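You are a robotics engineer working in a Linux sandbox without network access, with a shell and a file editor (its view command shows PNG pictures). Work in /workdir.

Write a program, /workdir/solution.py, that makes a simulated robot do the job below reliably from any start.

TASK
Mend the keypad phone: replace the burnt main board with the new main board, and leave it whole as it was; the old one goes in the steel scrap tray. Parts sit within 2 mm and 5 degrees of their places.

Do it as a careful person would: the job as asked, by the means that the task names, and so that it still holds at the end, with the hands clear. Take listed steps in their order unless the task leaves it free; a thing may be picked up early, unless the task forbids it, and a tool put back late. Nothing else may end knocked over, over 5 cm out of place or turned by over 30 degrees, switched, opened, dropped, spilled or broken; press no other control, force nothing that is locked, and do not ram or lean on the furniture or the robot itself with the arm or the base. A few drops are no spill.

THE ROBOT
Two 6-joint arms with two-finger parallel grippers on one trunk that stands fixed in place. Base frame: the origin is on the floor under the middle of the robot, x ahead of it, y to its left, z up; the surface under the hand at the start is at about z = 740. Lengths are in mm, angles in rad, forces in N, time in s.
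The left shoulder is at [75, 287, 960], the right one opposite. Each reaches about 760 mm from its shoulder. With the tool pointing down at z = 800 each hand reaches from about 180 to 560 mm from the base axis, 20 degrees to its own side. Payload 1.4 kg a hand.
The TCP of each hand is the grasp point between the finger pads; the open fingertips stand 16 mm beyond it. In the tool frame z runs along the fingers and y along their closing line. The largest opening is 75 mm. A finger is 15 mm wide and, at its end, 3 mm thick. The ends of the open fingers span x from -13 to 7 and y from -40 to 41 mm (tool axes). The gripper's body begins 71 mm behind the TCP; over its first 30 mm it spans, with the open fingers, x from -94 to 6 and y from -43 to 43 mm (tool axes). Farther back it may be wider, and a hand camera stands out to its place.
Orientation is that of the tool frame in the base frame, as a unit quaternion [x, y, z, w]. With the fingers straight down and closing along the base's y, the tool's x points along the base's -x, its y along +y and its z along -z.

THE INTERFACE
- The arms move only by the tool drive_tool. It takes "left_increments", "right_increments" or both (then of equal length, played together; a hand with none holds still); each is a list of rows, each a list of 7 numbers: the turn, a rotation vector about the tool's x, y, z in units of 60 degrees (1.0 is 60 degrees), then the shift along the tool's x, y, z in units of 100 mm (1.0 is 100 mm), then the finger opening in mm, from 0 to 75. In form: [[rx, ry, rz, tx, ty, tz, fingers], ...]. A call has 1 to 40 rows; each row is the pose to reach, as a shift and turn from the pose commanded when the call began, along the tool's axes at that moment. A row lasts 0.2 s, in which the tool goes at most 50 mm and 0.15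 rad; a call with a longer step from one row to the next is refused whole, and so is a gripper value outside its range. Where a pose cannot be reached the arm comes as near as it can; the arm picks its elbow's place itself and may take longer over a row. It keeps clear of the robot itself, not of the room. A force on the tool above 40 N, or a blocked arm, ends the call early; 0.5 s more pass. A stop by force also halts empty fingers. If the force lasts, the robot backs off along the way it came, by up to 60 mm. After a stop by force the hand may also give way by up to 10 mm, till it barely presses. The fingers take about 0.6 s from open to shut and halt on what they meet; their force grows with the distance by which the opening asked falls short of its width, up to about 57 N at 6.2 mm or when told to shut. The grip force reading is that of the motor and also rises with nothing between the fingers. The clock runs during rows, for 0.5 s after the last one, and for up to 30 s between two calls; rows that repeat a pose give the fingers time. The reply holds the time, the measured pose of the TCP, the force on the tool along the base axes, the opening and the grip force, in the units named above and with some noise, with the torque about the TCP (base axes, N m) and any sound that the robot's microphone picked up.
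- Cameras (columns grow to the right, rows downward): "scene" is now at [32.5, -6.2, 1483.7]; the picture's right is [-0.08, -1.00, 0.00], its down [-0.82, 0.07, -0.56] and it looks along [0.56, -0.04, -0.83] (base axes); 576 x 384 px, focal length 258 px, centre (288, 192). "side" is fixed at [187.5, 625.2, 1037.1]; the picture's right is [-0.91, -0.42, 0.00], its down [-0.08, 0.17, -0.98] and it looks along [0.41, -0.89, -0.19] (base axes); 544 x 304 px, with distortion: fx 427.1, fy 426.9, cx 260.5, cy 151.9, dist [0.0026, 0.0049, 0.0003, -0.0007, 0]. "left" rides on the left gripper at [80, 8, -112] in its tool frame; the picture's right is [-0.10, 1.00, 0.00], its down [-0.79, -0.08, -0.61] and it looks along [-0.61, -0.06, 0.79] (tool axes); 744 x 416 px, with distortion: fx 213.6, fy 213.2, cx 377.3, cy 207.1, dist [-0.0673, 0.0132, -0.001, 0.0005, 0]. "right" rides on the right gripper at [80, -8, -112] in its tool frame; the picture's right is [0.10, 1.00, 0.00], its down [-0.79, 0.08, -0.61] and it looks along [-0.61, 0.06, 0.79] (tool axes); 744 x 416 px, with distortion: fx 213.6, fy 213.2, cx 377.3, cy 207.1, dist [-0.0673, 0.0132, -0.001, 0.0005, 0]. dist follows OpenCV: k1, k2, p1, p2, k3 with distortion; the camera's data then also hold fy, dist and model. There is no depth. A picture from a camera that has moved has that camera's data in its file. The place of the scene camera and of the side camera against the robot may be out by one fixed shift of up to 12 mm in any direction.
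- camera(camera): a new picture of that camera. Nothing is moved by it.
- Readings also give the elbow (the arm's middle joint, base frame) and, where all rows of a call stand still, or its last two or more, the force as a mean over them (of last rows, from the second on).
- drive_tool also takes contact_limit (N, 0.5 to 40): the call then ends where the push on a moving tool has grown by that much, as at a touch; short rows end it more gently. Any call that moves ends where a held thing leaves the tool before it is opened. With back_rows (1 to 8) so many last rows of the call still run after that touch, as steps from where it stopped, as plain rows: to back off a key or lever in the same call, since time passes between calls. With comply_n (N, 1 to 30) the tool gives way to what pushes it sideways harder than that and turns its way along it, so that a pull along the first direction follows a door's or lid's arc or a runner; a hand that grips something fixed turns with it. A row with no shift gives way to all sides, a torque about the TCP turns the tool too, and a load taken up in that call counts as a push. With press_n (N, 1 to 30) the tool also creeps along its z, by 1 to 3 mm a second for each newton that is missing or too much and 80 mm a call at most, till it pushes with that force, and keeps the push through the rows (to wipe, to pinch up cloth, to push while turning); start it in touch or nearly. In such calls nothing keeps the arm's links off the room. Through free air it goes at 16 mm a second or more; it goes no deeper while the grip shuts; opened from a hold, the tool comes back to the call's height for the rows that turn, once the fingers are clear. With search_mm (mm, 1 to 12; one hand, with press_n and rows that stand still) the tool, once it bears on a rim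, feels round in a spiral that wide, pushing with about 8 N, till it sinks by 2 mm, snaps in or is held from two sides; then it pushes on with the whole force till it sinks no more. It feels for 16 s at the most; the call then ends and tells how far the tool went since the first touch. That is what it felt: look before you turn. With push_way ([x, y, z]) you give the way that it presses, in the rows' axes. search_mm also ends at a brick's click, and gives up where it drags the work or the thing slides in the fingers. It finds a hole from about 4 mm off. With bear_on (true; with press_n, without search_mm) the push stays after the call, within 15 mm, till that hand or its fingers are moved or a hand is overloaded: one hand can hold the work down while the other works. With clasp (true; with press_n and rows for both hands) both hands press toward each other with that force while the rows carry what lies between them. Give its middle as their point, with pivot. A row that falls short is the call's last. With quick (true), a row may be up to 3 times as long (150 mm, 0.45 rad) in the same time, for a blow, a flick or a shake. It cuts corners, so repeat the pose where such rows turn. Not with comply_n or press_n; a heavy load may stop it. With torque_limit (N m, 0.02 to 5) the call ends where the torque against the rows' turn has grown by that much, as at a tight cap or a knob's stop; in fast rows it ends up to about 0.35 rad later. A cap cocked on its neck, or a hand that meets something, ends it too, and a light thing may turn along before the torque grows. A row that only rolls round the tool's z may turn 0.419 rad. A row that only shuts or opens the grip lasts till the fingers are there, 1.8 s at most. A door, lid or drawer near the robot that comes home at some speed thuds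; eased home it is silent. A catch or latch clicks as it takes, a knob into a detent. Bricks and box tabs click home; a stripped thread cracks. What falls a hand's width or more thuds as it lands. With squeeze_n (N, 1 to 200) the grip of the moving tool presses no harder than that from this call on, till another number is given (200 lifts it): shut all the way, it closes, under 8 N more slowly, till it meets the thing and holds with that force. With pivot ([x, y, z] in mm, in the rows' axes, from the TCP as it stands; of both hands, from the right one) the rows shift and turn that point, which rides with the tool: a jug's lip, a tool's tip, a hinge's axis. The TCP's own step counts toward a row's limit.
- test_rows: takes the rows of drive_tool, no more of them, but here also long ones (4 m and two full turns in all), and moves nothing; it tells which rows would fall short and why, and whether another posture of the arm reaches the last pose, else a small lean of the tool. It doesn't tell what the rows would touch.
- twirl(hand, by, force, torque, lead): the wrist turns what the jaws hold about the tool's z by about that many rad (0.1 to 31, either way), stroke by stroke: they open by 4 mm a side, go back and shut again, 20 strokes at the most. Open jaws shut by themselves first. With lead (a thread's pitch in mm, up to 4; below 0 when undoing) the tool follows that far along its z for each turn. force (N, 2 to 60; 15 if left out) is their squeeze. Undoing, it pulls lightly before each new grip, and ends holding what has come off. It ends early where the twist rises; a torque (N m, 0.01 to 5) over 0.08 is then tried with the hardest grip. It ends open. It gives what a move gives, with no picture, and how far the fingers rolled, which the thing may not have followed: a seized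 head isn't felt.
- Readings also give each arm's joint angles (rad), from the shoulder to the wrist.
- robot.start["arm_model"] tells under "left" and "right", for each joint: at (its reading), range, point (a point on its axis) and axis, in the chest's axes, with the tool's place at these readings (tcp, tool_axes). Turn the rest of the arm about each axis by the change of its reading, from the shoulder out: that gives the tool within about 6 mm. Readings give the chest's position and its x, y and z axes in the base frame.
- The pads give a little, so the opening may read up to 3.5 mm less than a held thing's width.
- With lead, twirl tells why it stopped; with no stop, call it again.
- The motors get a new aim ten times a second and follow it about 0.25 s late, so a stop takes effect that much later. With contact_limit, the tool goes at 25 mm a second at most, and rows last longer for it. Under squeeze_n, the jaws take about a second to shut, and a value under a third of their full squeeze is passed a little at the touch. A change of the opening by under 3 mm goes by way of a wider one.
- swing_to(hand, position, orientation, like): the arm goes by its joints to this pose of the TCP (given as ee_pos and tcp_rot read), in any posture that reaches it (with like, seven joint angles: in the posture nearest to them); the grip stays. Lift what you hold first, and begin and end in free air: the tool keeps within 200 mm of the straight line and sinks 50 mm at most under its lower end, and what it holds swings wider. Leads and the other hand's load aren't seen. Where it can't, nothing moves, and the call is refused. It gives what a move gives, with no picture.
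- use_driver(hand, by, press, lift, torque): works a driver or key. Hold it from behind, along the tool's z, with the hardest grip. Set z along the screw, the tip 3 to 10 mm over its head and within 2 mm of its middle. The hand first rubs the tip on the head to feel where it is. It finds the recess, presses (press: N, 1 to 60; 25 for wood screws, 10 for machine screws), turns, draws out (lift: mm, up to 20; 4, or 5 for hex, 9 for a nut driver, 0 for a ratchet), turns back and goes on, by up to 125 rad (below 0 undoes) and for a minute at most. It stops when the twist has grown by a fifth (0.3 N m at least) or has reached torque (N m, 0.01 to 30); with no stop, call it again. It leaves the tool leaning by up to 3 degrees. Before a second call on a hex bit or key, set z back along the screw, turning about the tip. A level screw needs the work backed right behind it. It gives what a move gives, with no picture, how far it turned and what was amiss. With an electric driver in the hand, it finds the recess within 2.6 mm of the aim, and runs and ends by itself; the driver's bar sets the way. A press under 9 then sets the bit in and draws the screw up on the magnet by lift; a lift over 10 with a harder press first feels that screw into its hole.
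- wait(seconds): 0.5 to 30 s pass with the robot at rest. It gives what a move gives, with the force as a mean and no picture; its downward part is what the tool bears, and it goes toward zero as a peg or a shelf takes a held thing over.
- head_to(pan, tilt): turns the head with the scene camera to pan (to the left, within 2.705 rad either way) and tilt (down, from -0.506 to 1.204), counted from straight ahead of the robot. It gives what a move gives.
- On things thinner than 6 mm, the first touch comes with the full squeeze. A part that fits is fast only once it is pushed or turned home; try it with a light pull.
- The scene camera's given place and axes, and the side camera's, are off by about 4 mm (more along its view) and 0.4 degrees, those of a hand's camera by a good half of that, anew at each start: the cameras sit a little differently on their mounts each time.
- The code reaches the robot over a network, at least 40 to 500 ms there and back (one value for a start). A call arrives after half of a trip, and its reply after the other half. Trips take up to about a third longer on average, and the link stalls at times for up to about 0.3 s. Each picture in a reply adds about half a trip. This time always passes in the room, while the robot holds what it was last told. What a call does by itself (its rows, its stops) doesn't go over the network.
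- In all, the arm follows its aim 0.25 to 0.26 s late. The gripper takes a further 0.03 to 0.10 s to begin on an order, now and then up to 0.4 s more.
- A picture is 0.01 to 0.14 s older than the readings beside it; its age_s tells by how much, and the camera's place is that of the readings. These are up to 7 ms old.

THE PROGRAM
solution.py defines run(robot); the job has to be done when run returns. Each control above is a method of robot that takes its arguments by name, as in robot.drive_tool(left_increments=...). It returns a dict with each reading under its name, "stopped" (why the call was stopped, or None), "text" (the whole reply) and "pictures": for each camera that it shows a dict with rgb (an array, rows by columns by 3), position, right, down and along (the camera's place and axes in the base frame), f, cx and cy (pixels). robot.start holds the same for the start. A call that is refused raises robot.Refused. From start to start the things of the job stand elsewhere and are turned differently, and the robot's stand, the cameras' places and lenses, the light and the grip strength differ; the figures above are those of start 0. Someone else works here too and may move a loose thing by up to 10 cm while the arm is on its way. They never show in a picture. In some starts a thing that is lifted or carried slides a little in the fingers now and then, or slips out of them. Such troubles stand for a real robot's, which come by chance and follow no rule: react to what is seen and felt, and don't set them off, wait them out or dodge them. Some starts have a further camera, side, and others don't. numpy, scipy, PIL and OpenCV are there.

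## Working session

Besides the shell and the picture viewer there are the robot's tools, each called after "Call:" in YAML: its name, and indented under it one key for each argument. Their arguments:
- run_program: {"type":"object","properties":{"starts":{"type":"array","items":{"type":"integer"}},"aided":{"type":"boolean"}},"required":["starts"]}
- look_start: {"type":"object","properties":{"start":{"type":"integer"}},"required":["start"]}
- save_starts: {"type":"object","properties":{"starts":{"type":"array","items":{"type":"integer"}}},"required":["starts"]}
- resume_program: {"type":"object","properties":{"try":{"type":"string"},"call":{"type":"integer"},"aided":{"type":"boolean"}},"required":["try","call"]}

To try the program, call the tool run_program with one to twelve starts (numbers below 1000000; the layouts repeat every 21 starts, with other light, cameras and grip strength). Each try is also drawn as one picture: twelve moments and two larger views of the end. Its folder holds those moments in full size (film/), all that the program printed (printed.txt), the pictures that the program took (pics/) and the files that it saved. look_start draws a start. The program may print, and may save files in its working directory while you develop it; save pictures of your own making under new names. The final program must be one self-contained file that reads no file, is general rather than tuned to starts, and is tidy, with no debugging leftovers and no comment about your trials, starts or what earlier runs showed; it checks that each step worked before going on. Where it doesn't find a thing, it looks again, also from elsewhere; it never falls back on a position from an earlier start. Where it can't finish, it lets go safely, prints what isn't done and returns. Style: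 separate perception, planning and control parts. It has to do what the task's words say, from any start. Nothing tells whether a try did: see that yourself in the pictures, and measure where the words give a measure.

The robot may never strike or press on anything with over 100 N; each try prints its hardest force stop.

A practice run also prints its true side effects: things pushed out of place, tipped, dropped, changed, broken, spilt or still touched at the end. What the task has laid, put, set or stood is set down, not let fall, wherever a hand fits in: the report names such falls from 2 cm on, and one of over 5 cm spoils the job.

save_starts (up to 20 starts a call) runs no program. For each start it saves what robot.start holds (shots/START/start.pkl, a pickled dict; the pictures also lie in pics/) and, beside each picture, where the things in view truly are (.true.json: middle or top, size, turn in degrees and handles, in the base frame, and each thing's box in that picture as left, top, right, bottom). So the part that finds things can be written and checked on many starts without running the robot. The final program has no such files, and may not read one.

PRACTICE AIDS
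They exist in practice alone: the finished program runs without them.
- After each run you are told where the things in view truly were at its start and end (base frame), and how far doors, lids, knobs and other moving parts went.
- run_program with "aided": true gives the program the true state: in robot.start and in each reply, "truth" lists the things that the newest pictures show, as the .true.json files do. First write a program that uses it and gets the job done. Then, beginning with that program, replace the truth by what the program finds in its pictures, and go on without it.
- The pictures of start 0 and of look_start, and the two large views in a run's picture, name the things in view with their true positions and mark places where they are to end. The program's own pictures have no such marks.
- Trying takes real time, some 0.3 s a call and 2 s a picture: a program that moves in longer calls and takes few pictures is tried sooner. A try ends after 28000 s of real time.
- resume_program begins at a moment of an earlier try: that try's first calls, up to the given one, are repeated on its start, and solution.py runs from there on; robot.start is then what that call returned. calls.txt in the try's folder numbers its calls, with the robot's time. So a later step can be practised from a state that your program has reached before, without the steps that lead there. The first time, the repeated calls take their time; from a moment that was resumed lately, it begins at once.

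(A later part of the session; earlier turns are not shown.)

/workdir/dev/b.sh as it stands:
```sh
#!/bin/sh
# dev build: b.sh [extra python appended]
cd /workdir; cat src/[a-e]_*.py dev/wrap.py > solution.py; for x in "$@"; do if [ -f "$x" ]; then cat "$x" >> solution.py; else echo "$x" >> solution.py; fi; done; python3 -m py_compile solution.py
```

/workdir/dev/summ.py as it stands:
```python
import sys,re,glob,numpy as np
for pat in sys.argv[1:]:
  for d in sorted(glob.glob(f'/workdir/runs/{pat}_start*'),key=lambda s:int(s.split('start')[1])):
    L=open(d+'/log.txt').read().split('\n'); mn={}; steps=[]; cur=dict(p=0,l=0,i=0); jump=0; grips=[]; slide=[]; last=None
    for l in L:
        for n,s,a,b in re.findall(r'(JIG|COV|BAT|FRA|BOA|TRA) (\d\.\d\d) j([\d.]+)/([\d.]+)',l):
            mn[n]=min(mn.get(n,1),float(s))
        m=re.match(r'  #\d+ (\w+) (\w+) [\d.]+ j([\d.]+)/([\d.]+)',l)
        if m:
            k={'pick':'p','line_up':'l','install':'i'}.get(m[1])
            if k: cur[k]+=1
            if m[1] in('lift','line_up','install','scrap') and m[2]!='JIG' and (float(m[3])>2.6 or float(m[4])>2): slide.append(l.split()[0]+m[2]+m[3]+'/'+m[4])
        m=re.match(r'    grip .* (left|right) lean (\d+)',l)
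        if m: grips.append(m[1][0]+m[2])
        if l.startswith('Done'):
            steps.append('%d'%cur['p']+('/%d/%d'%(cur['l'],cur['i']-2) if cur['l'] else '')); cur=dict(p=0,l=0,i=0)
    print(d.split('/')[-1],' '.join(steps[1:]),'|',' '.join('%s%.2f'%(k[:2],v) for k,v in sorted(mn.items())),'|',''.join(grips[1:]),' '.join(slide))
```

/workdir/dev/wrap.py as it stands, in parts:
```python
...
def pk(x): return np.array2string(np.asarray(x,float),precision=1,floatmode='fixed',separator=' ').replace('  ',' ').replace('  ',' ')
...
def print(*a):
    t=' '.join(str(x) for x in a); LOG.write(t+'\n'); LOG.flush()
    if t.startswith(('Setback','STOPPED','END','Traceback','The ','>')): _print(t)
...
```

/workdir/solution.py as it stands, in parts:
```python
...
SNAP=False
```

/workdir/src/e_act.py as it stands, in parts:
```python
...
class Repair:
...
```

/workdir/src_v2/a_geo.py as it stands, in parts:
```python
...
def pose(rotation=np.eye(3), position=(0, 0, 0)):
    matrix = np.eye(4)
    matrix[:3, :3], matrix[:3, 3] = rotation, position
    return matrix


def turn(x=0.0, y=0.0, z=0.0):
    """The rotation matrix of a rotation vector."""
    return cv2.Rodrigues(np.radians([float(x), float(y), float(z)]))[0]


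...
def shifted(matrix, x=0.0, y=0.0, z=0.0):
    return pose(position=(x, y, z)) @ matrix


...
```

Call:
run_program:
  starts: [467586,505680,745617,938156,35412,143185,812440,936384,246787,308507,857859,418439]
  aided: true

```text
start 467586: the program ran to its end; ended at 335 s after 168 calls; force stops 0; side effects: none; picture: runs/028_start467586/film.png
truly, at the start (base frame, mm): new main board middle [559.0, 146.0, 758.0], turned -93.0 degrees; front shell middle [507.0, -85.0, 769.0], turned -90.0 degrees; red back cover middle [507.0, -85.0, 776.0], turned -90.0 degrees; scrap top [512.0, -280.0, 746.0], turned -90.0 degrees; steel scrap tray middle [512.0, -280.0, 751.0], turned -90.0 degrees; parts stand middle [559.0, 146.0, 748.0], turned -93.0 degrees; blue main board middle [538.0, 277.0, 755.0], turned -90.0 degrees; parts stand middle [625.0, -255.0, 748.0], turned -90.0 degrees; black phone battery middle [538.0, 359.0, 757.0], turned -90.0 degrees; white speaker cover middle [612.0, 289.0, 752.0], turned -90.0 degrees; parts stand middle [610.0, 325.0, 748.0], turned -90.0 degrees; grey board cover middle [612.0, 355.0, 753.0], turned -90.0 degrees
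truly, at the end (base frame, mm): new main board middle [507.0, -85.0, 775.0], turned -90.0 degrees; front shell middle [507.0, -85.0, 769.0], turned -90.0 degrees; grey middle frame middle [507.0, -85.0, 775.0], turned -90.0 degrees; red back cover middle [507.0, -85.0, 776.0], turned -90.0 degrees; burnt main board middle [514.0, -281.0, 750.0], turned -90.0 degrees; scrap top [512.0, -280.0, 746.0], turned -90.0 degrees; steel scrap tray middle [512.0, -280.0, 751.0], turned -90.0 degrees; blue main board middle [538.0, 277.0, 755.0], turned -90.0 degrees; black phone battery middle [538.0, 359.0, 757.0], turned -90.0 degrees
Setback: the middle frame is not seen where it should be.
END t 335.1 calls 168 pics 54 real 494 cpu 38

start 505680: the program ran to its end; ended at 317 s after 156 calls; force stops 0; side effects: none; picture: runs/028_start505680/film.png
truly, at the start (base frame, mm): new main board middle [559.0, 146.0, 758.0], turned -93.0 degrees; front shell middle [507.0, -85.0, 769.0], turned -90.0 degrees; red back cover middle [507.0, -85.0, 776.0], turned -90.0 degrees; scrap top [512.0, -280.0, 746.0], turned -90.0 degrees; steel scrap tray middle [512.0, -280.0, 751.0], turned -90.0 degrees; parts stand middle [625.0, -255.0, 748.0], turned -90.0 degrees; parts stand middle [559.0, 146.0, 748.0], turned -93.0 degrees; blue main board middle [538.0, 277.0, 755.0], turned -90.0 degrees
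truly, at the end (base frame, mm): new main board middle [507.0, -85.0, 775.0], turned -90.0 degrees; front shell middle [507.0, -85.0, 769.0], turned -90.0 degrees; grey middle frame middle [507.0, -85.0, 775.0], turned -90.0 degrees; red back cover middle [507.0, -85.0, 776.0], turned -90.0 degrees; burnt main board middle [513.0, -280.0, 750.0], turned -90.0 degrees; scrap top [512.0, -280.0, 746.0], turned -90.0 degrees; steel scrap tray middle [512.0, -280.0, 751.0], turned -90.0 degrees; blue main board middle [538.0, 277.0, 755.0], turned -90.0 degrees; black phone battery middle [538.0, 359.0, 757.0], turned -90.0 degrees; parts stand middle [559.0, 146.0, 748.0], turned -93.0 degrees
END t 317.2 calls 156 pics 50 real 452 cpu 33

start 745617: the program ran to its end; ended at 320 s after 155 calls; force stops 0; side effects: none; picture: runs/028_start745617/film.png
truly, at the start (base frame, mm): new main board middle [609.0, 240.0, 758.0], turned -96.0 degrees; front shell middle [507.0, 65.0, 769.0], turned -90.0 degrees; red back cover middle [507.0, 65.0, 776.0], turned -90.0 degrees; scrap top [512.0, -130.0, 746.0], turned -90.0 degrees; steel scrap tray middle [512.0, -130.0, 751.0], turned -90.0 degrees; parts stand middle [609.0, 240.0, 748.0], turned -96.0 degrees; blue main board middle [538.0, 427.0, 755.0], turned -90.0 degrees; parts stand middle [625.0, -105.0, 748.0], turned -90.0 degrees; white speaker cover middle [612.0, 439.0, 752.0], turned -90.0 degrees; black phone battery middle [538.0, 509.0, 757.0], turned -90.0 degrees; parts stand middle [610.0, 475.0, 748.0], turned -90.0 degrees; grey board cover middle [612.0, 505.0, 753.0], turned -90.0 degrees
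truly, at the end (base frame, mm): new main board middle [507.0, 65.0, 775.0], turned -90.0 degrees; front shell middle [507.0, 65.0, 769.0], turned -90.0 degrees; red back cover middle [507.0, 65.0, 776.0], turned -90.0 degrees; burnt main board middle [515.0, -131.0, 750.0], turned -90.0 degrees; scrap top [512.0, -130.0, 746.0], turned -90.0 degrees; steel scrap tray middle [512.0, -130.0, 751.0], turned -90.0 degrees; blue main board middle [538.0, 427.0, 755.0], turned -90.0 degrees
END t 319.8 calls 155 pics 50 real 445 cpu 34

start 938156: the program ran to its end; ended at 377 s after 166 calls; force stops 0; side effects: none; picture: runs/028_start938156/film.png
truly, at the start (base frame, mm): new main board middle [471.0, 182.0, 758.0], turned -117.0 degrees; front shell middle [507.0, 15.0, 769.0], turned -90.0 degrees; red back cover middle [507.0, 15.0, 776.0], turned -90.0 degrees; scrap top [512.0, -180.0, 746.0], turned -90.0 degrees; steel scrap tray middle [512.0, -180.0, 751.0], turned -90.0 degrees; parts stand middle [471.0, 182.0, 748.0], turned -117.0 degrees; parts stand middle [625.0, -155.0, 748.0], turned -90.0 degrees; blue main board middle [538.0, 377.0, 755.0], turned -90.0 degrees
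truly, at the end (base frame, mm): new main board middle [507.0, 15.0, 775.0], turned -90.0 degrees; front shell middle [507.0, 15.0, 769.0], turned -90.0 degrees; red back cover middle [507.0, 15.0, 776.0], turned -90.0 degrees; burnt main board middle [519.0, -180.0, 750.0], turned -91.0 degrees; scrap top [512.0, -180.0, 746.0], turned -90.0 degrees; parts stand middle [471.0, 182.0, 748.0], turned -117.0 degrees; steel scrap tray middle [512.0, -180.0, 751.0], turned -90.0 degrees; blue main board middle [538.0, 377.0, 755.0], turned -90.0 degrees; black phone battery middle [538.0, 459.0, 757.0], turned -90.0 degrees
END t 376.9 calls 166 pics 53 real 540 cpu 42

start 35412: the program ran to its end; ended at 386 s after 167 calls; force stops 0; side effects: none; picture: runs/028_start35412/film.png
truly, at the start (base frame, mm): new main board middle [460.0, 221.0, 758.0], turned -108.0 degrees; front shell middle [507.0, 15.0, 769.0], turned -90.0 degrees; red back cover middle [507.0, 15.0, 776.0], turned -90.0 degrees; scrap top [512.0, -180.0, 746.0], turned -90.0 degrees; parts stand middle [460.0, 221.0, 748.0], turned -108.0 degrees; steel scrap tray middle [512.0, -180.0, 751.0], turned -90.0 degrees; parts stand middle [625.0, -155.0, 748.0], turned -90.0 degrees; blue main board middle [538.0, 377.0, 755.0], turned -90.0 degrees
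truly, at the end (base frame, mm): new main board middle [507.0, 15.0, 775.0], turned -90.0 degrees; front shell middle [507.0, 15.0, 769.0], turned -90.0 degrees; red back cover middle [507.0, 15.0, 776.0], turned -90.0 degrees; burnt main board middle [516.0, -182.0, 750.0], turned -91.0 degrees; scrap top [512.0, -180.0, 746.0], turned -90.0 degrees; parts stand middle [460.0, 221.0, 748.0], turned -108.0 degrees; steel scrap tray middle [512.0, -180.0, 751.0], turned -90.0 degrees; blue main board middle [538.0, 377.0, 755.0], turned -90.0 degrees; black phone battery middle [538.0, 459.0, 757.0], turned -90.0 degrees
Setback: the middle frame is not seen where it should be.
END t 386.2 calls 167 pics 53 real 533 cpu 44

start 143185: the program ran to its end; ended at 390 s after 179 calls; force stops 0; side effects: none; picture: runs/028_start143185/film.png
truly, at the start (base frame, mm): new main board middle [504.0, 222.0, 758.0], turned -96.0 degrees; front shell middle [507.0, 15.0, 769.0], turned -90.0 degrees; red back cover middle [507.0, 15.0, 776.0], turned -90.0 degrees; scrap top [512.0, -180.0, 746.0], turned -90.0 degrees; steel scrap tray middle [512.0, -180.0, 751.0], turned -90.0 degrees; parts stand middle [504.0, 222.0, 748.0], turned -96.0 degrees; blue main board middle [538.0, 377.0, 755.0], turned -90.0 degrees; parts stand middle [625.0, -155.0, 748.0], turned -90.0 degrees; black phone battery middle [538.0, 459.0, 757.0], turned -90.0 degrees
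truly, at the end (base frame, mm): new main board middle [507.0, 15.0, 775.0], turned -90.0 degrees; front shell middle [507.0, 15.0, 769.0], turned -90.0 degrees; red back cover middle [507.0, 15.0, 776.0], turned -90.0 degrees; burnt main board middle [517.0, -181.0, 750.0], turned -91.0 degrees; scrap top [512.0, -180.0, 746.0], turned -90.0 degrees; parts stand middle [504.0, 222.0, 748.0], turned -96.0 degrees; steel scrap tray middle [512.0, -180.0, 751.0], turned -90.0 degrees; blue main board middle [538.0, 377.0, 755.0], turned -90.0 degrees; black phone battery middle [538.0, 459.0, 757.0], turned -90.0 degrees
END t 389.8 calls 179 pics 57 real 560 cpu 38

start 812440: the program ran to its end; ended at 410 s after 181 calls; force stops 0; side effects: none; picture: runs/028_start812440/film.png
truly, at the start (base frame, mm): new main board middle [576.0, 193.0, 758.0], turned -94.0 degrees; front shell middle [507.0, 15.0, 769.0], turned -90.0 degrees; red back cover middle [507.0, 15.0, 776.0], turned -90.0 degrees; scrap top [512.0, -180.0, 746.0], turned -90.0 degrees; steel scrap tray middle [512.0, -180.0, 751.0], turned -90.0 degrees; parts stand middle [576.0, 193.0, 748.0], turned -94.0 degrees; blue main board middle [538.0, 377.0, 755.0], turned -90.0 degrees; parts stand middle [625.0, -155.0, 748.0], turned -90.0 degrees; black phone battery middle [538.0, 459.0, 757.0], turned -90.0 degrees; white speaker cover middle [612.0, 389.0, 752.0], turned -90.0 degrees; parts stand middle [610.0, 425.0, 748.0], turned -90.0 degrees; grey board cover middle [612.0, 455.0, 753.0], turned -90.0 degrees
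truly, at the end (base frame, mm): new main board middle [507.0, 15.0, 775.0], turned -90.0 degrees; front shell middle [507.0, 15.0, 769.0], turned -90.0 degrees; red back cover middle [507.0, 15.0, 776.0], turned -90.0 degrees; burnt main board middle [518.0, -181.0, 750.0], turned -91.0 degrees; scrap top [512.0, -180.0, 746.0], turned -90.0 degrees; steel scrap tray middle [512.0, -180.0, 751.0], turned -90.0 degrees; blue main board middle [538.0, 377.0, 755.0], turned -90.0 degrees; black phone battery middle [538.0, 459.0, 757.0], turned -90.0 degrees
Setback: the back cover is not seen where it should be.
END t 409.9 calls 181 pics 54 real 569 cpu 42

start 936384: the program ran to its end; ended at 347 s after 155 calls; force stops 0; side effects: none; picture: runs/028_start936384/film.png
truly, at the start (base frame, mm): new main board middle [565.0, 240.0, 758.0], turned -129.0 degrees; front shell middle [507.0, 15.0, 769.0], turned -90.0 degrees; red back cover middle [507.0, 15.0, 776.0], turned -90.0 degrees; scrap top [512.0, -180.0, 746.0], turned -90.0 degrees; steel scrap tray middle [512.0, -180.0, 751.0], turned -90.0 degrees; parts stand middle [565.0, 240.0, 748.0], turned -129.0 degrees; parts stand middle [625.0, -155.0, 748.0], turned -90.0 degrees; blue main board middle [538.0, 377.0, 755.0], turned -90.0 degrees; black phone battery middle [538.0, 459.0, 757.0], turned -90.0 degrees; white speaker cover middle [612.0, 389.0, 752.0], turned -90.0 degrees
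truly, at the end (base frame, mm): new main board middle [507.0, 15.0, 775.0], turned -90.0 degrees; front shell middle [507.0, 15.0, 769.0], turned -90.0 degrees; red back cover middle [507.0, 15.0, 776.0], turned -90.0 degrees; burnt main board middle [517.0, -180.0, 750.0], turned -91.0 degrees; scrap top [512.0, -180.0, 746.0], turned -90.0 degrees; steel scrap tray middle [512.0, -180.0, 751.0], turned -90.0 degrees; blue main board middle [538.0, 377.0, 755.0], turned -90.0 degrees; black phone battery middle [538.0, 459.0, 757.0], turned -90.0 degrees; parts stand middle [565.0, 240.0, 748.0], turned -129.0 degrees
END t 347.1 calls 155 pics 49 real 481 cpu 42

start 246787: the program ran to its end; ended at 341 s after 164 calls; force stops 0; side effects: none; picture: runs/028_start246787/film.png
truly, at the start (base frame, mm): new main board middle [558.0, 173.0, 758.0], turned -121.0 degrees; front shell middle [507.0, 15.0, 769.0], turned -90.0 degrees; red back cover middle [507.0, 15.0, 776.0], turned -90.0 degrees; scrap top [512.0, -180.0, 746.0], turned -90.0 degrees; steel scrap tray middle [512.0, -180.0, 751.0], turned -90.0 degrees; parts stand middle [558.0, 173.0, 748.0], turned -121.0 degrees; parts stand middle [625.0, -155.0, 748.0], turned -90.0 degrees; blue main board middle [538.0, 377.0, 755.0], turned -90.0 degrees
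truly, at the end (base frame, mm): new main board middle [507.0, 15.0, 775.0], turned -90.0 degrees; front shell middle [507.0, 15.0, 769.0], turned -90.0 degrees; red back cover middle [507.0, 15.0, 776.0], turned -90.0 degrees; burnt main board middle [519.0, -178.0, 750.0], turned -91.0 degrees; scrap top [512.0, -180.0, 746.0], turned -90.0 degrees; steel scrap tray middle [512.0, -180.0, 751.0], turned -90.0 degrees; blue main board middle [538.0, 377.0, 755.0], turned -90.0 degrees; black phone battery middle [538.0, 459.0, 757.0], turned -90.0 degrees; parts stand middle [558.0, 173.0, 748.0], turned -121.0 degrees
END t 341.3 calls 164 pics 53 real 525 cpu 43

start 308507: the program ran to its end; ended at 365 s after 160 calls; force stops 0; side effects: none; picture: runs/028_start308507/film.png
truly, at the start (base frame, mm): new main board middle [549.0, 209.0, 758.0], turned -117.0 degrees; front shell middle [507.0, 15.0, 769.0], turned -90.0 degrees; red back cover middle [507.0, 15.0, 776.0], turned -90.0 degrees; scrap top [512.0, -180.0, 746.0], turned -90.0 degrees; steel scrap tray middle [512.0, -180.0, 751.0], turned -90.0 degrees; parts stand middle [549.0, 209.0, 748.0], turned -117.0 degrees; parts stand middle [625.0, -155.0, 748.0], turned -90.0 degrees; blue main board middle [538.0, 377.0, 755.0], turned -90.0 degrees
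truly, at the end (base frame, mm): new main board middle [507.0, 15.0, 775.0], turned -90.0 degrees; front shell middle [507.0, 15.0, 769.0], turned -90.0 degrees; red back cover middle [507.0, 15.0, 776.0], turned -90.0 degrees; burnt main board middle [521.0, -179.0, 750.0], turned -91.0 degrees; scrap top [512.0, -180.0, 746.0], turned -90.0 degrees; steel scrap tray middle [512.0, -180.0, 751.0], turned -90.0 degrees; blue main board middle [538.0, 377.0, 755.0], turned -90.0 degrees; parts stand middle [549.0, 209.0, 748.0], turned -117.0 degrees; black phone battery middle [538.0, 459.0, 757.0], turned -90.0 degrees
END t 364.9 calls 160 pics 51 real 509 cpu 38

start 857859: the program ran to its end; ended at 328 s after 150 calls; force stops 0; side effects: none; picture: runs/028_start857859/film.png
truly, at the start (base frame, mm): new main board middle [521.0, 347.0, 758.0], turned -57.0 degrees; front shell middle [507.0, 115.0, 769.0], turned -90.0 degrees; red back cover middle [507.0, 115.0, 776.0], turned -90.0 degrees; scrap top [512.0, -80.0, 746.0], turned -90.0 degrees; parts stand middle [521.0, 347.0, 748.0], turned -57.0 degrees; steel scrap tray middle [512.0, -80.0, 751.0], turned -90.0 degrees; blue main board middle [538.0, 477.0, 755.0], turned -90.0 degrees; parts stand middle [625.0, -55.0, 748.0], turned -90.0 degrees; black phone battery middle [538.0, 559.0, 757.0], turned -90.0 degrees; white speaker cover middle [612.0, 489.0, 752.0], turned -90.0 degrees
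truly, at the end (base frame, mm): new main board middle [507.0, 115.0, 775.0], turned -90.0 degrees; front shell middle [507.0, 115.0, 769.0], turned -90.0 degrees; red back cover middle [507.0, 115.0, 776.0], turned -91.0 degrees; burnt main board middle [515.0, -82.0, 750.0], turned -91.0 degrees; scrap top [512.0, -80.0, 746.0], turned -90.0 degrees; parts stand middle [521.0, 347.0, 748.0], turned -57.0 degrees; steel scrap tray middle [512.0, -80.0, 751.0], turned -90.0 degrees
END t 328.3 calls 150 pics 48 real 458 cpu 36

start 418439: the program ran to its end; ended at 329 s after 166 calls; force stops 0; side effects: none; picture: runs/028_start418439/film.png
truly, at the start (base frame, mm): new main board middle [573.0, 294.0, 758.0], turned -111.0 degrees; front shell middle [507.0, 65.0, 769.0], turned -90.0 degrees; red back cover middle [507.0, 65.0, 776.0], turned -90.0 degrees; scrap top [512.0, -130.0, 746.0], turned -90.0 degrees; steel scrap tray middle [512.0, -130.0, 751.0], turned -90.0 degrees; parts stand middle [573.0, 294.0, 748.0], turned -111.0 degrees; blue main board middle [538.0, 427.0, 755.0], turned -90.0 degrees; white speaker cover middle [612.0, 439.0, 752.0], turned -90.0 degrees; black phone battery middle [538.0, 509.0, 757.0], turned -90.0 degrees; parts stand middle [625.0, -105.0, 748.0], turned -90.0 degrees; parts stand middle [610.0, 475.0, 748.0], turned -90.0 degrees
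truly, at the end (base frame, mm): new main board middle [507.0, 65.0, 775.0], turned -90.0 degrees; front shell middle [507.0, 65.0, 769.0], turned -90.0 degrees; red back cover middle [507.0, 65.0, 776.0], turned -90.0 degrees; burnt main board middle [516.0, -132.0, 750.0], turned -91.0 degrees; scrap top [512.0, -130.0, 746.0], turned -90.0 degrees; steel scrap tray middle [512.0, -130.0, 751.0], turned -90.0 degrees; blue main board middle [538.0, 427.0, 755.0], turned -90.0 degrees; parts stand middle [573.0, 294.0, 748.0], turned -111.0 degrees
Setback: the middle frame is not seen where it should be.
END t 329.2 calls 166 pics 54 real 464 cpu 36
```

```bash
cd /workdir && python3 dev/summ.py 028 | cut -c5-; for s in 467586 35412 812440 418439; do grep -B1 "Setback" runs/028_start$s/log.txt | head -1 | cut -c1-175; done; awk '/Done: fit the batt/,0' runs/028_start857859/log.txt | cut -c1-175;  awk '/Done: fit the batt/,0' runs/028_start812440/log.txt | cut -c1-175
```

```text
start35412 1 1 1 1 1/1/1 1/1/1 1/2/1 1/2/1 | BA0.91 BO0.51 CO0.95 FR0.38 JI0.68 TR0.55 | l30l35l30r35l20l30l30l35l30 
start143185 1 1 1 1 1/5/4 1/1/1 1/1/1 1/3/1 | BA0.93 BO0.57 CO0.99 FR0.67 JI0.71 TR0.66 | l20l25l20r35l15l20l25l20 #68TRA5.4/1.4
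start246787 1 1 1 1 1/1/1 1/3/3 1/2/1 1/1/1 | BA0.92 BO0.51 CO0.95 FR0.67 JI0.68 TR0.57 | l30l35l30r40l20l30l35l30 #69BOA1.3/2.2 #69TRA2.6/2.1 #78BOA3.2/1.4
start308507 1 1 1 1 1/2/1 1/1/1 1/1/1 1/2/2 | BA0.94 BO0.59 CO0.97 FR0.67 JI0.66 TR0.63 | l30l30l30r35l20l30l30l30 
start418439 1 1 1 1 1/1/1 1/1/2 1/3/1 1/2/1 | BA0.97 BO0.60 CO0.98 FR0.10 JI0.78 TR0.63 | l15l20l15l35l20l15l15l20l15 
start467586 1 1 1 1 1/1/1 1/3/1 1/1/1 1/2/1 | BA0.84 BO0.65 CO0.96 FR0.18 JI0.83 TR0.71 | r20r15r20r20l30r20r20r15r20 
start505680 1 1 1 1 1/1/1 1/1/1 1/2/1 1/2/1 | BA0.85 BO0.68 CO0.95 FR0.90 JI0.84 TR0.70 | r15r15r15r20l30r15r15r15 
start745617 1 1 1 1 1/2/1 1/1/1 1/2/1 1/2/1 | BA0.94 BO0.61 CO0.97 FR0.73 JI0.75 TR0.63 | l15l20l15l35l25l15l20l15 
start812440 1 1 1 1 1/1/1 1/1/1 1/1/1 1/3/2 | BA0.87 BO0.57 CO0.22 FR0.71 JI0.63 TR0.58 | l30r30l30r35l20l30r30l30l30 
start857859 1 1 1 1 1/1/1 1/1/1 1/1/1 1/2/1 | BA0.95 BO0.59 CO0.97 FR0.69 JI0.76 TR0.58 | l20l20l20l30l15l20l20l20 #72BOA6.7/7.0
start936384 1 1 1 1 1/1/1 1/1/1 1/1/1 1/2/1 | BA0.89 BO0.58 CO0.97 FR0.70 JI0.55 TR0.61 | l30l35l30r35l25l30l35l30 
start938156 1 1 1 1 1/1/1 1/2/1 1/1/1 1/4/2 | BA0.82 BO0.52 CO0.94 FR0.67 JI0.68 TR0.57 | l30r30l30r35l20l30r30l30 
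  #92 inspect FRA 0.18 j17.9/5.1 at[ 399.9 -229.9 737.5] y-91 t0.5 tips[ 2.1 0.4 36.8 36.6] T[330, -232, 744] -86/0
  #91 inspect FRA 0.38 j5.2/3.6 at[359.5 163.8 736.5] y-89 t0.5 tips[-1.3 -1.0 38.2 38.5] T[347, 245, 744] -89/0
  #139 inspect COV 0.22 j11.3/1.6 at[396.0 1.0 737.5] y-91 t0.5 tips[-3.8 2.7 39.1 39.4] T[380, 86, 746] -90/0
  #86 inspect FRA 0.10 j1.6/0.2 at[389.7 -76.2 742.4] y-91 t0.9 tips[-2.8 2.6 36.4 36.7] T[346, -125, 744] -90/0
Done: fit the battery
    grip back cover left lean 20 ease 0.93
  #125 inspect COV 0.98 j0.5/0.4 at[411.6 113.1 738.7] y-91 t0.3 tips[-1.1 2.1 41.2 41.4] T[388, 114, 746] -90/0
  #127 pick COV 0.98 j0.6/0.3 at[411.4 113.7 738.9] y-91 t0.5 tips[-3.3 -0.1 2.6 2.0] T[388, 114, 746] -90/0
  #130 lift COV 0.98 j0.4/0.1 at[408.3 115.3 762.2] y-91 t0.6 tips[-3.1 -0.2 2.2 1.7] T[385, 115, 769] -90/1
  #133 install COV 0.99 j0.3/0.2 JIG 0.89 j1.4/0.2 seat[ 4.0 0.6 30.0 0.3 0.3 -0.0] tips[-2.9 -0.3 2.1 1.5] T[508, 111, 806] -90/0
  #136 line_up COV 0.99 j0.1/0.0 JIG 0.90 j1.7/0.4 seat[-2.3 1.5 11.7 -0.1 -0.2 -0.1] tips[-2.9 -0.3 2.0 1.3] T[508, 117, 787] -90/1
  #139 line_up COV 0.99 j0.0/0.0 JIG 0.94 j0.2/0.1 seat[ 1.0 0.8 13.0 0.2 -0.1 -0.1] tips[-2.9 -0.3 2.0 1.3] T[508, 114, 789] -90/0
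   #140 t312 ['heard: snap']
  #141 install COV 0.99 j0.1/0.5 JIG 0.89 j1.1/0.5 seat[ 0.2 0.2 -0.3 -0.0 0.1 -0.5] tips[-3.0 -0.3 2.1 1.3] T[507, 115, 776] -91/0
  #145 install JIG 0.94 j1.1/0.5 COV 0.99 j0.4/0.4 seat[0.0 0.0 0.0 0.0 0.0 0.0] tips[-3.4 -2.3 28.5 28.0] T[507, 115, 776] -91/0
Done: fit the back cover
END t 328.3 calls 150 pics 48 real 458 cpu 36
Done: fit the battery
    grip back cover left lean 30 ease 0.87
  #139 inspect COV 0.22 j11.3/1.6 at[396.0 1.0 737.5] y-91 t0.5 tips[-3.8 2.7 39.1 39.4] T[380, 86, 746] -90/0
Setback: the back cover is not seen where it should be.
    search JIG 0.84 [515.   4. 770.] -90 t1 | 0.84 [515.   4. 770.] 89 t1 | 0.69 [519.  -4. 762.] -88 t4
    search COVER 0.96 [390.  75. 740.] -90 t2 | 0.63 [390.  75. 740.] 89 t2 | 0.49 [390.  65. 740.] -90 t2
    search COVER 0.56 [370.  68. 768.] -89 t10 | 0.51 [381.  71. 754.] 90 t9 | 0.44 [333. 103. 770.] -1 t1
    grip back cover left lean 30 ease 0.87
  #149 inspect COV 0.99 j4.0/0.7 at[387.5 71.8 740.4] y-91 t1.9 tips[-4.3 2.1 38.4 38.8] T[380, 86, 746] -90/0
  #151 pick COV 0.97 j1.2/0.2 at[388.4 71.0 740.6] y-91 t1.9 tips[-3.6 -1.1 1.9 1.9] T[380, 86, 746] -90/0
  #154 lift COV 0.98 j1.1/0.3 at[385.2 72.0 764.6] y-91 t2.4 tips[-3.5 -0.0 1.8 1.8] T[377, 87, 770] -90/0
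  #157 install COV 0.98 j0.5/0.1 JIG 0.63 j2.4/1.3 seat[-3.7 -0.3 28.5 1.3 0.2 0.5] tips[-3.2 -0.1 1.5 1.5] T[506, 19, 804] -89/2
  #161 line_up COV 0.98 j0.1/0.1 JIG 0.77 j1.5/0.8 seat[ 1.0 -0.9 9.5 0.5 0.5 0.3] tips[-3.1 -0.1 1.5 1.5] T[506, 14, 785] -90/1
  #163 install COV 0.97 j0.1/0.2 JIG 0.81 j1.3/0.2 seat[1.7 0.9 5.5 0.3 0.3 0.0] tips[-3.2 -0.1 1.5 1.5] T[508, 14, 782] -90/0
  #166 line_up COV 0.97 j0.2/0.0 JIG 0.72 j1.4/0.3 seat[-1.3 0.7 11.4 -0.2 -0.0 -0.1] tips[-3.1 -0.1 1.5 1.4] T[508, 16, 787] -90/0
  #170 line_up COV 0.98 j0.0/0.0 JIG 0.75 j0.6/0.1 seat[ 0.2 0.1 11.3 -0.2 0.1 0.2] tips[-3.1 -0.1 1.5 1.4] T[507, 15, 787] -90/0
   #171 t394 ['heard: snap']
  #172 install COV 0.97 j0.1/0.0 JIG 0.78 j0.7/0.4 seat[ 0.2 0.2 -0.3 0.5 0.3 0.1] tips[-3.1 -0.1 1.4 1.4] T[507, 15, 776] -90/0
  #176 install JIG 0.90 j1.0/0.5 COV 0.99 j0.2/0.4 seat[0.0 0.0 0.0 0.0 0.0 0.0] tips[-3.7 -1.4 25.8 25.5] T[507, 15, 776] -90/0
Done: fit the back cover
END t 409.9 calls 181 pics 54 real 569 cpu 42
```

```bash
cd /workdir && python3 - <<'E'
import re,glob
for d in sorted(glob.glob('runs/02[478]_start*')):
    out=[]
    for l in open(d+'/log.txt'):
        m=re.match(r'  #(\d+) (\w+) (.*?) (seat|at)\[',l)
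        if not m: continue
        for n,s,a,b in re.findall(r'(COV|BAT|FRA|BOA) (\d\.\d\d) j([\d.]+)/([\d.]+)',m[3]):
            a,b=float(a),float(b)
            held=m[3].startswith(n) and m[2] in('install','line_up','scrap','lift')
            if (m[2]=='lift' and (a>3.5 or b>2.5)) or (held and m[2] in('install','line_up') and (a>1.2 or b>1.5)) or (m[2] in('park','scrap') and (a>4.5 or b>3)): out.append(f'#{m[1]} {m[2]} {n} {a}/{b}')
    if out: print(d[5:],out)
E
sed -n '/Done: put the burnt/,/Done: fit the new/p' runs/028_start857859/log.txt | cut -c1-175
```

```text
024_start10 ['#115 install FRA 1.5/4.3', '#117 install FRA 1.8/2.1']
024_start11 ['#66 scrap BOA 5.3/5.3']
024_start13 ['#111 install FRA 2.0/1.0']
024_start14 ['#107 install FRA 2.3/1.1']
024_start15 ['#122 install FRA 1.3/1.1']
024_start6 ['#112 install FRA 1.9/0.7']
027_start44 ['#105 install FRA 0.6/1.8']
027_start45 ['#138 install COV 3.3/0.7']
028_start418439 ['#155 line_up COV 2.5/0.6']
028_start857859 ['#72 lift BOA 6.7/7.0']
Done: put the burnt board in the scrap tray
    grip new board left lean 15 ease 0.95
  #67 inspect BOA 0.79 j3.1/1.9 at[545.3 347.5 753.1] y-58 t1.1 tips[-47.6 -2.3 42.4 42.2] T[521, 347, 758] -57/0
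  #69 pick BOA 0.76 j1.3/0.6 at[545.2 346.3 753.4] y-58 t0.8 tips[-46.1 -2.3 3.4 3.6] T[521, 347, 758] -57/0
  #72 lift BOA 0.76 j6.7/7.0 at[543.1 348.0 770.6] y-57 t7.6 tips[-44.0 -1.9 6.0 4.1] T[519, 348, 775] -56/7
  #75 install BOA 0.78 j0.3/0.3 JIG 0.92 j1.3/0.3 seat[ 0.0 2.3 29.4 0.3 -0.1 0.6] tips[-43.8 -1.8 5.7 3.9] T[509, 115, 804] -90/1
  #77 line_up BOA 0.79 j0.2/0.2 JIG 0.92 j0.5/0.3 seat[ 0.2 -0.6 5.9 0.0 -0.1 -0.4] tips[-43.8 -1.6 5.6 3.7] T[506, 115, 780] -91/0
  #79 install BOA 0.80 j0.2/0.3 JIG 0.91 j0.9/0.3 seat[-0.0 0.3 0.0 0.2 -0.1 -0.3] tips[-43.8 -1.7 5.5 3.7] T[507, 115, 775] -90/0
  #83 install JIG 0.81 j1.2/0.4 BOA 0.80 j0.4/0.2 seat[ 0.0 0.3 -0.4 0.4 0.0 -0.2] tips[-44.5 -3.4 33.1 31.2] T[507, 115, 775] -90/0
Done: fit the new board
```

```bash
cd /workdir; cat > dev/move.py <<'E'
# dev only: wrong beliefs about the tray and the new board, or a blind scene camera
_survey=Repair.survey; _spot=Repair.spot; MODE={}
def spot(self,*a): return [] if MODE.get('blind') else _spot(self,*a)
Repair.spot=spot
def survey(self):
    rng=np.random.default_rng(int(abs(self.hand.reading[0,3]*1000)))
    MODE['blind']=rng.random()<BLIND; print('> blind',MODE['blind'])
    _survey(self)
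    if not MODE['blind']:
        for t in (self.tray,self.new):
            a=rng.uniform(0,2*np.pi); r=rng.uniform(40,100); t.pose=shifted(t.pose,r*np.cos(a),r*np.sin(a))@pose(turn(z=rng.uniform(-8,8))); print('> moved',t.name,pk(t.pose[:3,3]))
Repair.survey=survey
BLIND=0.4; SNAP=False
E
dev/b.sh dev/move.py
```

```text
(no output)
```

Call:
run_program:
  starts: [0,1,3,5,7,9,12,15]
  aided: true

```text
start 0: the program ran to its end; ended at 151 s after 83 calls; force stops 0; side effects: kp burnt is still touched; picture: runs/029_start0/film.png
truly, at the start (base frame, mm): new main board middle [559.0, 146.0, 758.0], turned -93.0 degrees; front shell middle [507.0, -85.0, 769.0], turned -90.0 degrees; red back cover middle [507.0, -85.0, 776.0], turned -90.0 degrees; scrap top [512.0, -280.0, 746.0], turned -90.0 degrees; steel scrap tray middle [512.0, -280.0, 751.0], turned -90.0 degrees; parts stand middle [559.0, 146.0, 748.0], turned -93.0 degrees; blue main board middle [538.0, 277.0, 755.0], turned -90.0 degrees; parts stand middle [625.0, -255.0, 748.0], turned -90.0 degrees
truly, at the end (base frame, mm): new main board middle [559.0, 146.0, 758.0], turned -93.0 degrees; blue phone battery middle [409.0, 35.0, 743.0], turned -90.0 degrees; front shell middle [507.0, -85.0, 769.0], turned -90.0 degrees; grey middle frame middle [389.0, -234.0, 744.0], turned -90.0 degrees; red back cover middle [389.0, -84.0, 746.0], turned -90.0 degrees; burnt main board middle [296.0, -85.0, 763.0], turned -90.0 degrees; scrap top [512.0, -280.0, 746.0], turned -90.0 degrees; steel scrap tray middle [512.0, -280.0, 751.0], turned -90.0 degrees; parts stand middle [559.0, 146.0, 748.0], turned -93.0 degrees; blue main board middle [538.0, 277.0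, 755.0], turned -90.0 degrees; black phone battery middle [538.0, 359.0, 757.0], turned -90.0 degrees; parts stand middle [625.0, -255.0, 748.0], turned -90.0 degrees
> blind False
> moved scrap tray [ 611.6 -287.7 746.0]
> moved new board [562.7 78.0 754.0]
Setback: the scrap tray is not seen where it should be.
Setback: the right hand cannot reach so far.
Setback: the right hand cannot reach so far.
Setback: the right hand cannot reach so far.
Setback: the right hand cannot reach so far.
Setback: the right hand cannot reach so far.
Setback: the right hand cannot reach so far.
Setback: the right hand cannot reach so far.
Setback: the right hand cannot reach so far.
Setback: the right hand cannot reach so far.
STOPPED Stuck('the burnt board could not be handled')
The right hand is not back at rest: the right hand cannot reach so far.
END t 151.1 calls 83 pics 18 real 243 cpu 18

start 1: the program ran to its end; ended at 136 s after 66 calls; force stops 0; side effects: kp burnt is still touched; picture: runs/029_start1/film.png
truly, at the start (base frame, mm): new main board middle [485.0, 201.0, 758.0], turned -113.0 degrees; front shell middle [507.0, 15.0, 769.0], turned -90.0 degrees; red back cover middle [507.0, 15.0, 776.0], turned -90.0 degrees; scrap top [512.0, -180.0, 746.0], turned -90.0 degrees; parts stand middle [485.0, 201.0, 748.0], turned -113.0 degrees; steel scrap tray middle [512.0, -180.0, 751.0], turned -90.0 degrees; blue main board middle [538.0, 377.0, 755.0], turned -90.0 degrees
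truly, at the end (base frame, mm): new main board middle [485.0, 201.0, 758.0], turned -113.0 degrees; blue phone battery middle [387.0, -137.0, 743.0], turned -91.0 degrees; front shell middle [507.0, 15.0, 769.0], turned -90.0 degrees; grey middle frame middle [293.0, 14.0, 744.0], turned -91.0 degrees; red back cover middle [383.0, 17.0, 746.0], turned -90.0 degrees; burnt main board middle [294.0, 161.0, 798.0], turned -90.0 degrees; scrap top [512.0, -180.0, 746.0], turned -90.0 degrees; parts stand middle [485.0, 201.0, 748.0], turned -113.0 degrees; blue main board middle [538.0, 377.0, 755.0], turned -90.0 degrees; black phone battery middle [538.0, 459.0, 757.0], turned -90.0 degrees; white speaker cover middle [612.0, 389.0, 752.0], turned -90.0 degrees; parts stand middle [610.0, 425.0, 748.0], turned -90.0 degrees; steel scrap tray middle [512.0, -180.0, 751.0], turned -90.0 degrees; grey board cover middle [612.0, 455.0, 753.0], turned -90.0 degrees
> blind False
> moved scrap tray [ 496.5 -120.6 746.0]
> moved new board [420.7 233.8 754.0]
Setback: the scrap tray is not seen where it should be.
Setback: the left hand cannot reach so far.
Setback: the left hand cannot reach so far.
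Setback: the left hand cannot reach so far.
Setback: the left hand cannot reach so far.
Setback: the left hand cannot reach so far.
Setback: the left hand cannot reach so far.
Setback: the left hand cannot reach so far.
Setback: the left hand cannot reach so far.
Setback: the left hand cannot reach so far.
STOPPED Stuck('the burnt board could not be handled')
The left hand is not back at rest: the left hand cannot reach so far.
END t 136.2 calls 66 pics 18 real 217 cpu 24

start 3: the program ran to its end; ended at 355 s after 185 calls; force stops 0; side effects: none; picture: runs/029_start3/film.png
truly, at the start (base frame, mm): new main board middle [498.0, 275.0, 758.0], turned -115.0 degrees; front shell middle [507.0, 65.0, 769.0], turned -90.0 degrees; red back cover middle [507.0, 65.0, 776.0], turned -90.0 degrees; scrap top [512.0, -130.0, 746.0], turned -90.0 degrees; steel scrap tray middle [512.0, -130.0, 751.0], turned -90.0 degrees; parts stand middle [498.0, 275.0, 748.0], turned -115.0 degrees; parts stand middle [625.0, -105.0, 748.0], turned -90.0 degrees
truly, at the end (base frame, mm): new main board middle [507.0, 65.0, 775.0], turned -90.0 degrees; front shell middle [507.0, 65.0, 769.0], turned -90.0 degrees; red back cover middle [507.0, 65.0, 776.0], turned -90.0 degrees; burnt main board middle [516.0, -131.0, 750.0], turned -91.0 degrees; scrap top [512.0, -130.0, 746.0], turned -90.0 degrees; parts stand middle [498.0, 275.0, 748.0], turned -115.0 degrees; blue main board middle [538.0, 427.0, 755.0], turned -90.0 degrees; steel scrap tray middle [512.0, -130.0, 751.0], turned -90.0 degrees
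> blind False
> moved scrap tray [ 475.5 -183.7 746.0]
> moved new board [494.3 337.5 754.0]
Setback: the scrap tray is not seen where it should be.
Setback: the new board is not seen where it should be.
END t 355.2 calls 185 pics 61 real 559 cpu 55

start 5: the program ran to its end; ended at 319 s after 169 calls; force stops 0; side effects: none; picture: runs/029_start5/film.png
truly, at the start (base frame, mm): new main board middle [479.0, 274.0, 758.0], turned -94.0 degrees; front shell middle [507.0, 115.0, 769.0], turned -90.0 degrees; red back cover middle [507.0, 115.0, 776.0], turned -90.0 degrees; scrap top [512.0, -80.0, 746.0], turned -90.0 degrees; parts stand middle [479.0, 274.0, 748.0], turned -94.0 degrees; steel scrap tray middle [512.0, -80.0, 751.0], turned -90.0 degrees; blue main board middle [538.0, 477.0, 755.0], turned -90.0 degrees; parts stand middle [625.0, -55.0, 748.0], turned -90.0 degrees; white speaker cover middle [612.0, 489.0, 752.0], turned -90.0 degrees; black phone battery middle [538.0, 559.0, 757.0], turned -90.0 degrees
truly, at the end (base frame, mm): new main board middle [507.0, 115.0, 775.0], turned -90.0 degrees; front shell middle [507.0, 115.0, 769.0], turned -90.0 degrees; red back cover middle [507.0, 115.0, 776.0], turned -90.0 degrees; burnt main board middle [514.0, -81.0, 750.0], turned -90.0 degrees; scrap top [512.0, -80.0, 746.0], turned -90.0 degrees; parts stand middle [479.0, 274.0, 748.0], turned -94.0 degrees; blue main board middle [538.0, 477.0, 755.0], turned -90.0 degrees; steel scrap tray middle [512.0, -80.0, 751.0], turned -90.0 degrees
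> blind True
END t 319.2 calls 169 pics 59 real 504 cpu 39

start 7: the program ran to its end; ended at 392 s after 181 calls; force stops 0; side effects: none; picture: runs/029_start7/film.png
truly, at the start (base frame, mm): new main board middle [504.0, 222.0, 758.0], turned -96.0 degrees; front shell middle [507.0, 15.0, 769.0], turned -90.0 degrees; red back cover middle [507.0, 15.0, 776.0], turned -90.0 degrees; scrap top [512.0, -180.0, 746.0], turned -90.0 degrees; steel scrap tray middle [512.0, -180.0, 751.0], turned -90.0 degrees; parts stand middle [504.0, 222.0, 748.0], turned -96.0 degrees; parts stand middle [625.0, -155.0, 748.0], turned -90.0 degrees; blue main board middle [538.0, 377.0, 755.0], turned -90.0 degrees
truly, at the end (base frame, mm): new main board middle [507.0, 15.0, 775.0], turned -90.0 degrees; front shell middle [507.0, 15.0, 769.0], turned -90.0 degrees; red back cover middle [507.0, 15.0, 776.0], turned -90.0 degrees; burnt main board middle [495.0, -185.0, 750.0], turned -90.0 degrees; scrap top [512.0, -180.0, 746.0], turned -90.0 degrees; parts stand middle [504.0, 222.0, 748.0], turned -96.0 degrees; steel scrap tray middle [512.0, -180.0, 751.0], turned -90.0 degrees; blue main board middle [538.0, 377.0, 755.0], turned -90.0 degrees; black phone battery middle [538.0, 459.0, 757.0], turned -90.0 degrees
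> blind True
END t 392.0 calls 181 pics 63 real 591 cpu 54

start 9: the program ran to its end; ended at 193 s after 90 calls; force stops 0; side effects: kp burnt is still touched; picture: runs/029_start9/film.png
truly, at the start (base frame, mm): new main board middle [521.0, 347.0, 758.0], turned -57.0 degrees; front shell middle [507.0, 115.0, 769.0], turned -90.0 degrees; red back cover middle [507.0, 115.0, 776.0], turned -90.0 degrees; scrap top [512.0, -80.0, 746.0], turned -90.0 degrees; steel scrap tray middle [512.0, -80.0, 751.0], turned -90.0 degrees; parts stand middle [521.0, 347.0, 748.0], turned -57.0 degrees; blue main board middle [538.0, 477.0, 755.0], turned -90.0 degrees; parts stand middle [625.0, -55.0, 748.0], turned -90.0 degrees
truly, at the end (base frame, mm): new main board middle [521.0, 347.0, 758.0], turned -57.0 degrees; blue phone battery middle [409.0, 233.0, 743.0], turned -90.0 degrees; front shell middle [507.0, 115.0, 769.0], turned -90.0 degrees; grey middle frame middle [349.0, -36.0, 744.0], turned -90.0 degrees; red back cover middle [387.0, 115.0, 746.0], turned -90.0 degrees; burnt main board middle [288.0, 115.0, 756.0], turned -90.0 degrees; scrap top [512.0, -80.0, 746.0], turned -90.0 degrees; parts stand middle [521.0, 347.0, 748.0], turned -57.0 degrees; steel scrap tray middle [512.0, -80.0, 751.0], turned -90.0 degrees; parts stand middle [625.0, -55.0, 748.0], turned -90.0 degrees; blue main board middle [538.0, 477.0, 755.0], turned -90.0 degrees
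> blind False
> moved scrap tray [464.7 -70.7 746.0]
> moved new board [597.5 348.5 754.0]
Setback: the scrap tray is not seen where it should be.
Setback: the left hand cannot reach so far.
Setback: the left hand cannot reach so far.
Setback: the left hand cannot reach so far.
Setback: the left hand cannot reach so far.
Setback: the left hand cannot reach so far.
Setback: the left hand cannot reach so far.
Setback: the left hand cannot reach so far.
Setback: the left hand cannot reach so far.
Setback: the left hand cannot reach so far.
STOPPED Stuck('the burnt board could not be handled')
The left hand is not back at rest: the left hand cannot reach so far.
END t 193.1 calls 90 pics 18 real 270 cpu 20

start 12: the program ran to its end; ended at 247 s after 122 calls; force stops 1, the hardest at 40 N; side effects: kp burnt is still touched; picture: runs/029_start12/film.png
truly, at the start (base frame, mm): new main board middle [609.0, 240.0, 758.0], turned -96.0 degrees; front shell middle [507.0, 65.0, 769.0], turned -90.0 degrees; red back cover middle [507.0, 65.0, 776.0], turned -90.0 degrees; scrap top [512.0, -130.0, 746.0], turned -90.0 degrees; steel scrap tray middle [512.0, -130.0, 751.0], turned -90.0 degrees; parts stand middle [609.0, 240.0, 748.0], turned -96.0 degrees; blue main board middle [538.0, 427.0, 755.0], turned -90.0 degrees; black phone battery middle [538.0, 509.0, 757.0], turned -90.0 degrees; white speaker cover middle [612.0, 439.0, 752.0], turned -90.0 degrees; parts stand middle [610.0, 475.0, 748.0], turned -90.0 degrees; parts stand middle [625.0, -105.0, 748.0], turned -90.0 degrees
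truly, at the end (base frame, mm): new main board middle [609.0, 240.0, 758.0], turned -96.0 degrees; blue phone battery middle [398.0, -57.0, 743.0], turned -90.0 degrees; front shell middle [507.0, 65.0, 769.0], turned -90.0 degrees; grey middle frame middle [388.0, 234.0, 744.0], turned -90.0 degrees; red back cover middle [392.0, 85.0, 746.0], turned -89.0 degrees; burnt main board middle [309.0, 62.0, 768.0], turned -90.0 degrees; scrap top [512.0, -130.0, 746.0], turned -90.0 degrees; steel scrap tray middle [512.0, -130.0, 751.0], turned -90.0 degrees; parts stand middle [609.0, 240.0, 748.0], turned -96.0 degrees; parts stand middle [625.0, -105.0, 748.0], turned -90.0 degrees; blue main board middle [538.0, 427.0, 755.0], turned -90.0 degrees
> blind False
> moved scrap tray [532.4 -92.7 746.0]
> moved new board [630.2 330.7 754.0]
Setback: the burnt board does not lie flat in the tray.
Setback: the right hand stopped in row 10 (right hand): the force on the tool passed its limit at 40 N (the readings are from after the stop); the commanded pose is now the measured one.
Setback: the scrap tray is not seen where it should be.
Setback: the right hand cannot reach so far.
Setback: the right hand cannot reach so far.
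Setback: the right hand cannot reach so far.
Setback: the right hand cannot reach so far.
Setback: the right hand cannot reach so far.
Setback: the right hand cannot reach so far.
Setback: the right hand cannot reach so far.
STOPPED Stuck('the burnt board could not be handled')
The right hand is not back at rest: the right hand cannot reach so far.
END t 247.1 calls 122 pics 30 real 375 cpu 35

start 15: the program ran to its end; ended at 476 s after 200 calls; force stops 0; side effects: none; picture: runs/029_start15/film.png
truly, at the start (base frame, mm): new main board middle [565.0, 240.0, 758.0], turned -129.0 degrees; front shell middle [507.0, 15.0, 769.0], turned -90.0 degrees; red back cover middle [507.0, 15.0, 776.0], turned -90.0 degrees; scrap top [512.0, -180.0, 746.0], turned -90.0 degrees; steel scrap tray middle [512.0, -180.0, 751.0], turned -90.0 degrees; parts stand middle [565.0, 240.0, 748.0], turned -129.0 degrees; parts stand middle [625.0, -155.0, 748.0], turned -90.0 degrees; blue main board middle [538.0, 377.0, 755.0], turned -90.0 degrees
truly, at the end (base frame, mm): new main board middle [507.0, 15.0, 775.0], turned -90.0 degrees; front shell middle [507.0, 15.0, 769.0], turned -90.0 degrees; red back cover middle [507.0, 15.0, 776.0], turned -90.0 degrees; burnt main board middle [517.0, -181.0, 750.0], turned -91.0 degrees; scrap top [512.0, -180.0, 746.0], turned -90.0 degrees; steel scrap tray middle [512.0, -180.0, 751.0], turned -90.0 degrees; blue main board middle [538.0, 377.0, 755.0], turned -90.0 degrees; parts stand middle [565.0, 240.0, 748.0], turned -129.0 degrees; black phone battery middle [538.0, 459.0, 757.0], turned -90.0 degrees
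> blind True
END t 476.0 calls 200 pics 65 real 725 cpu 56
```

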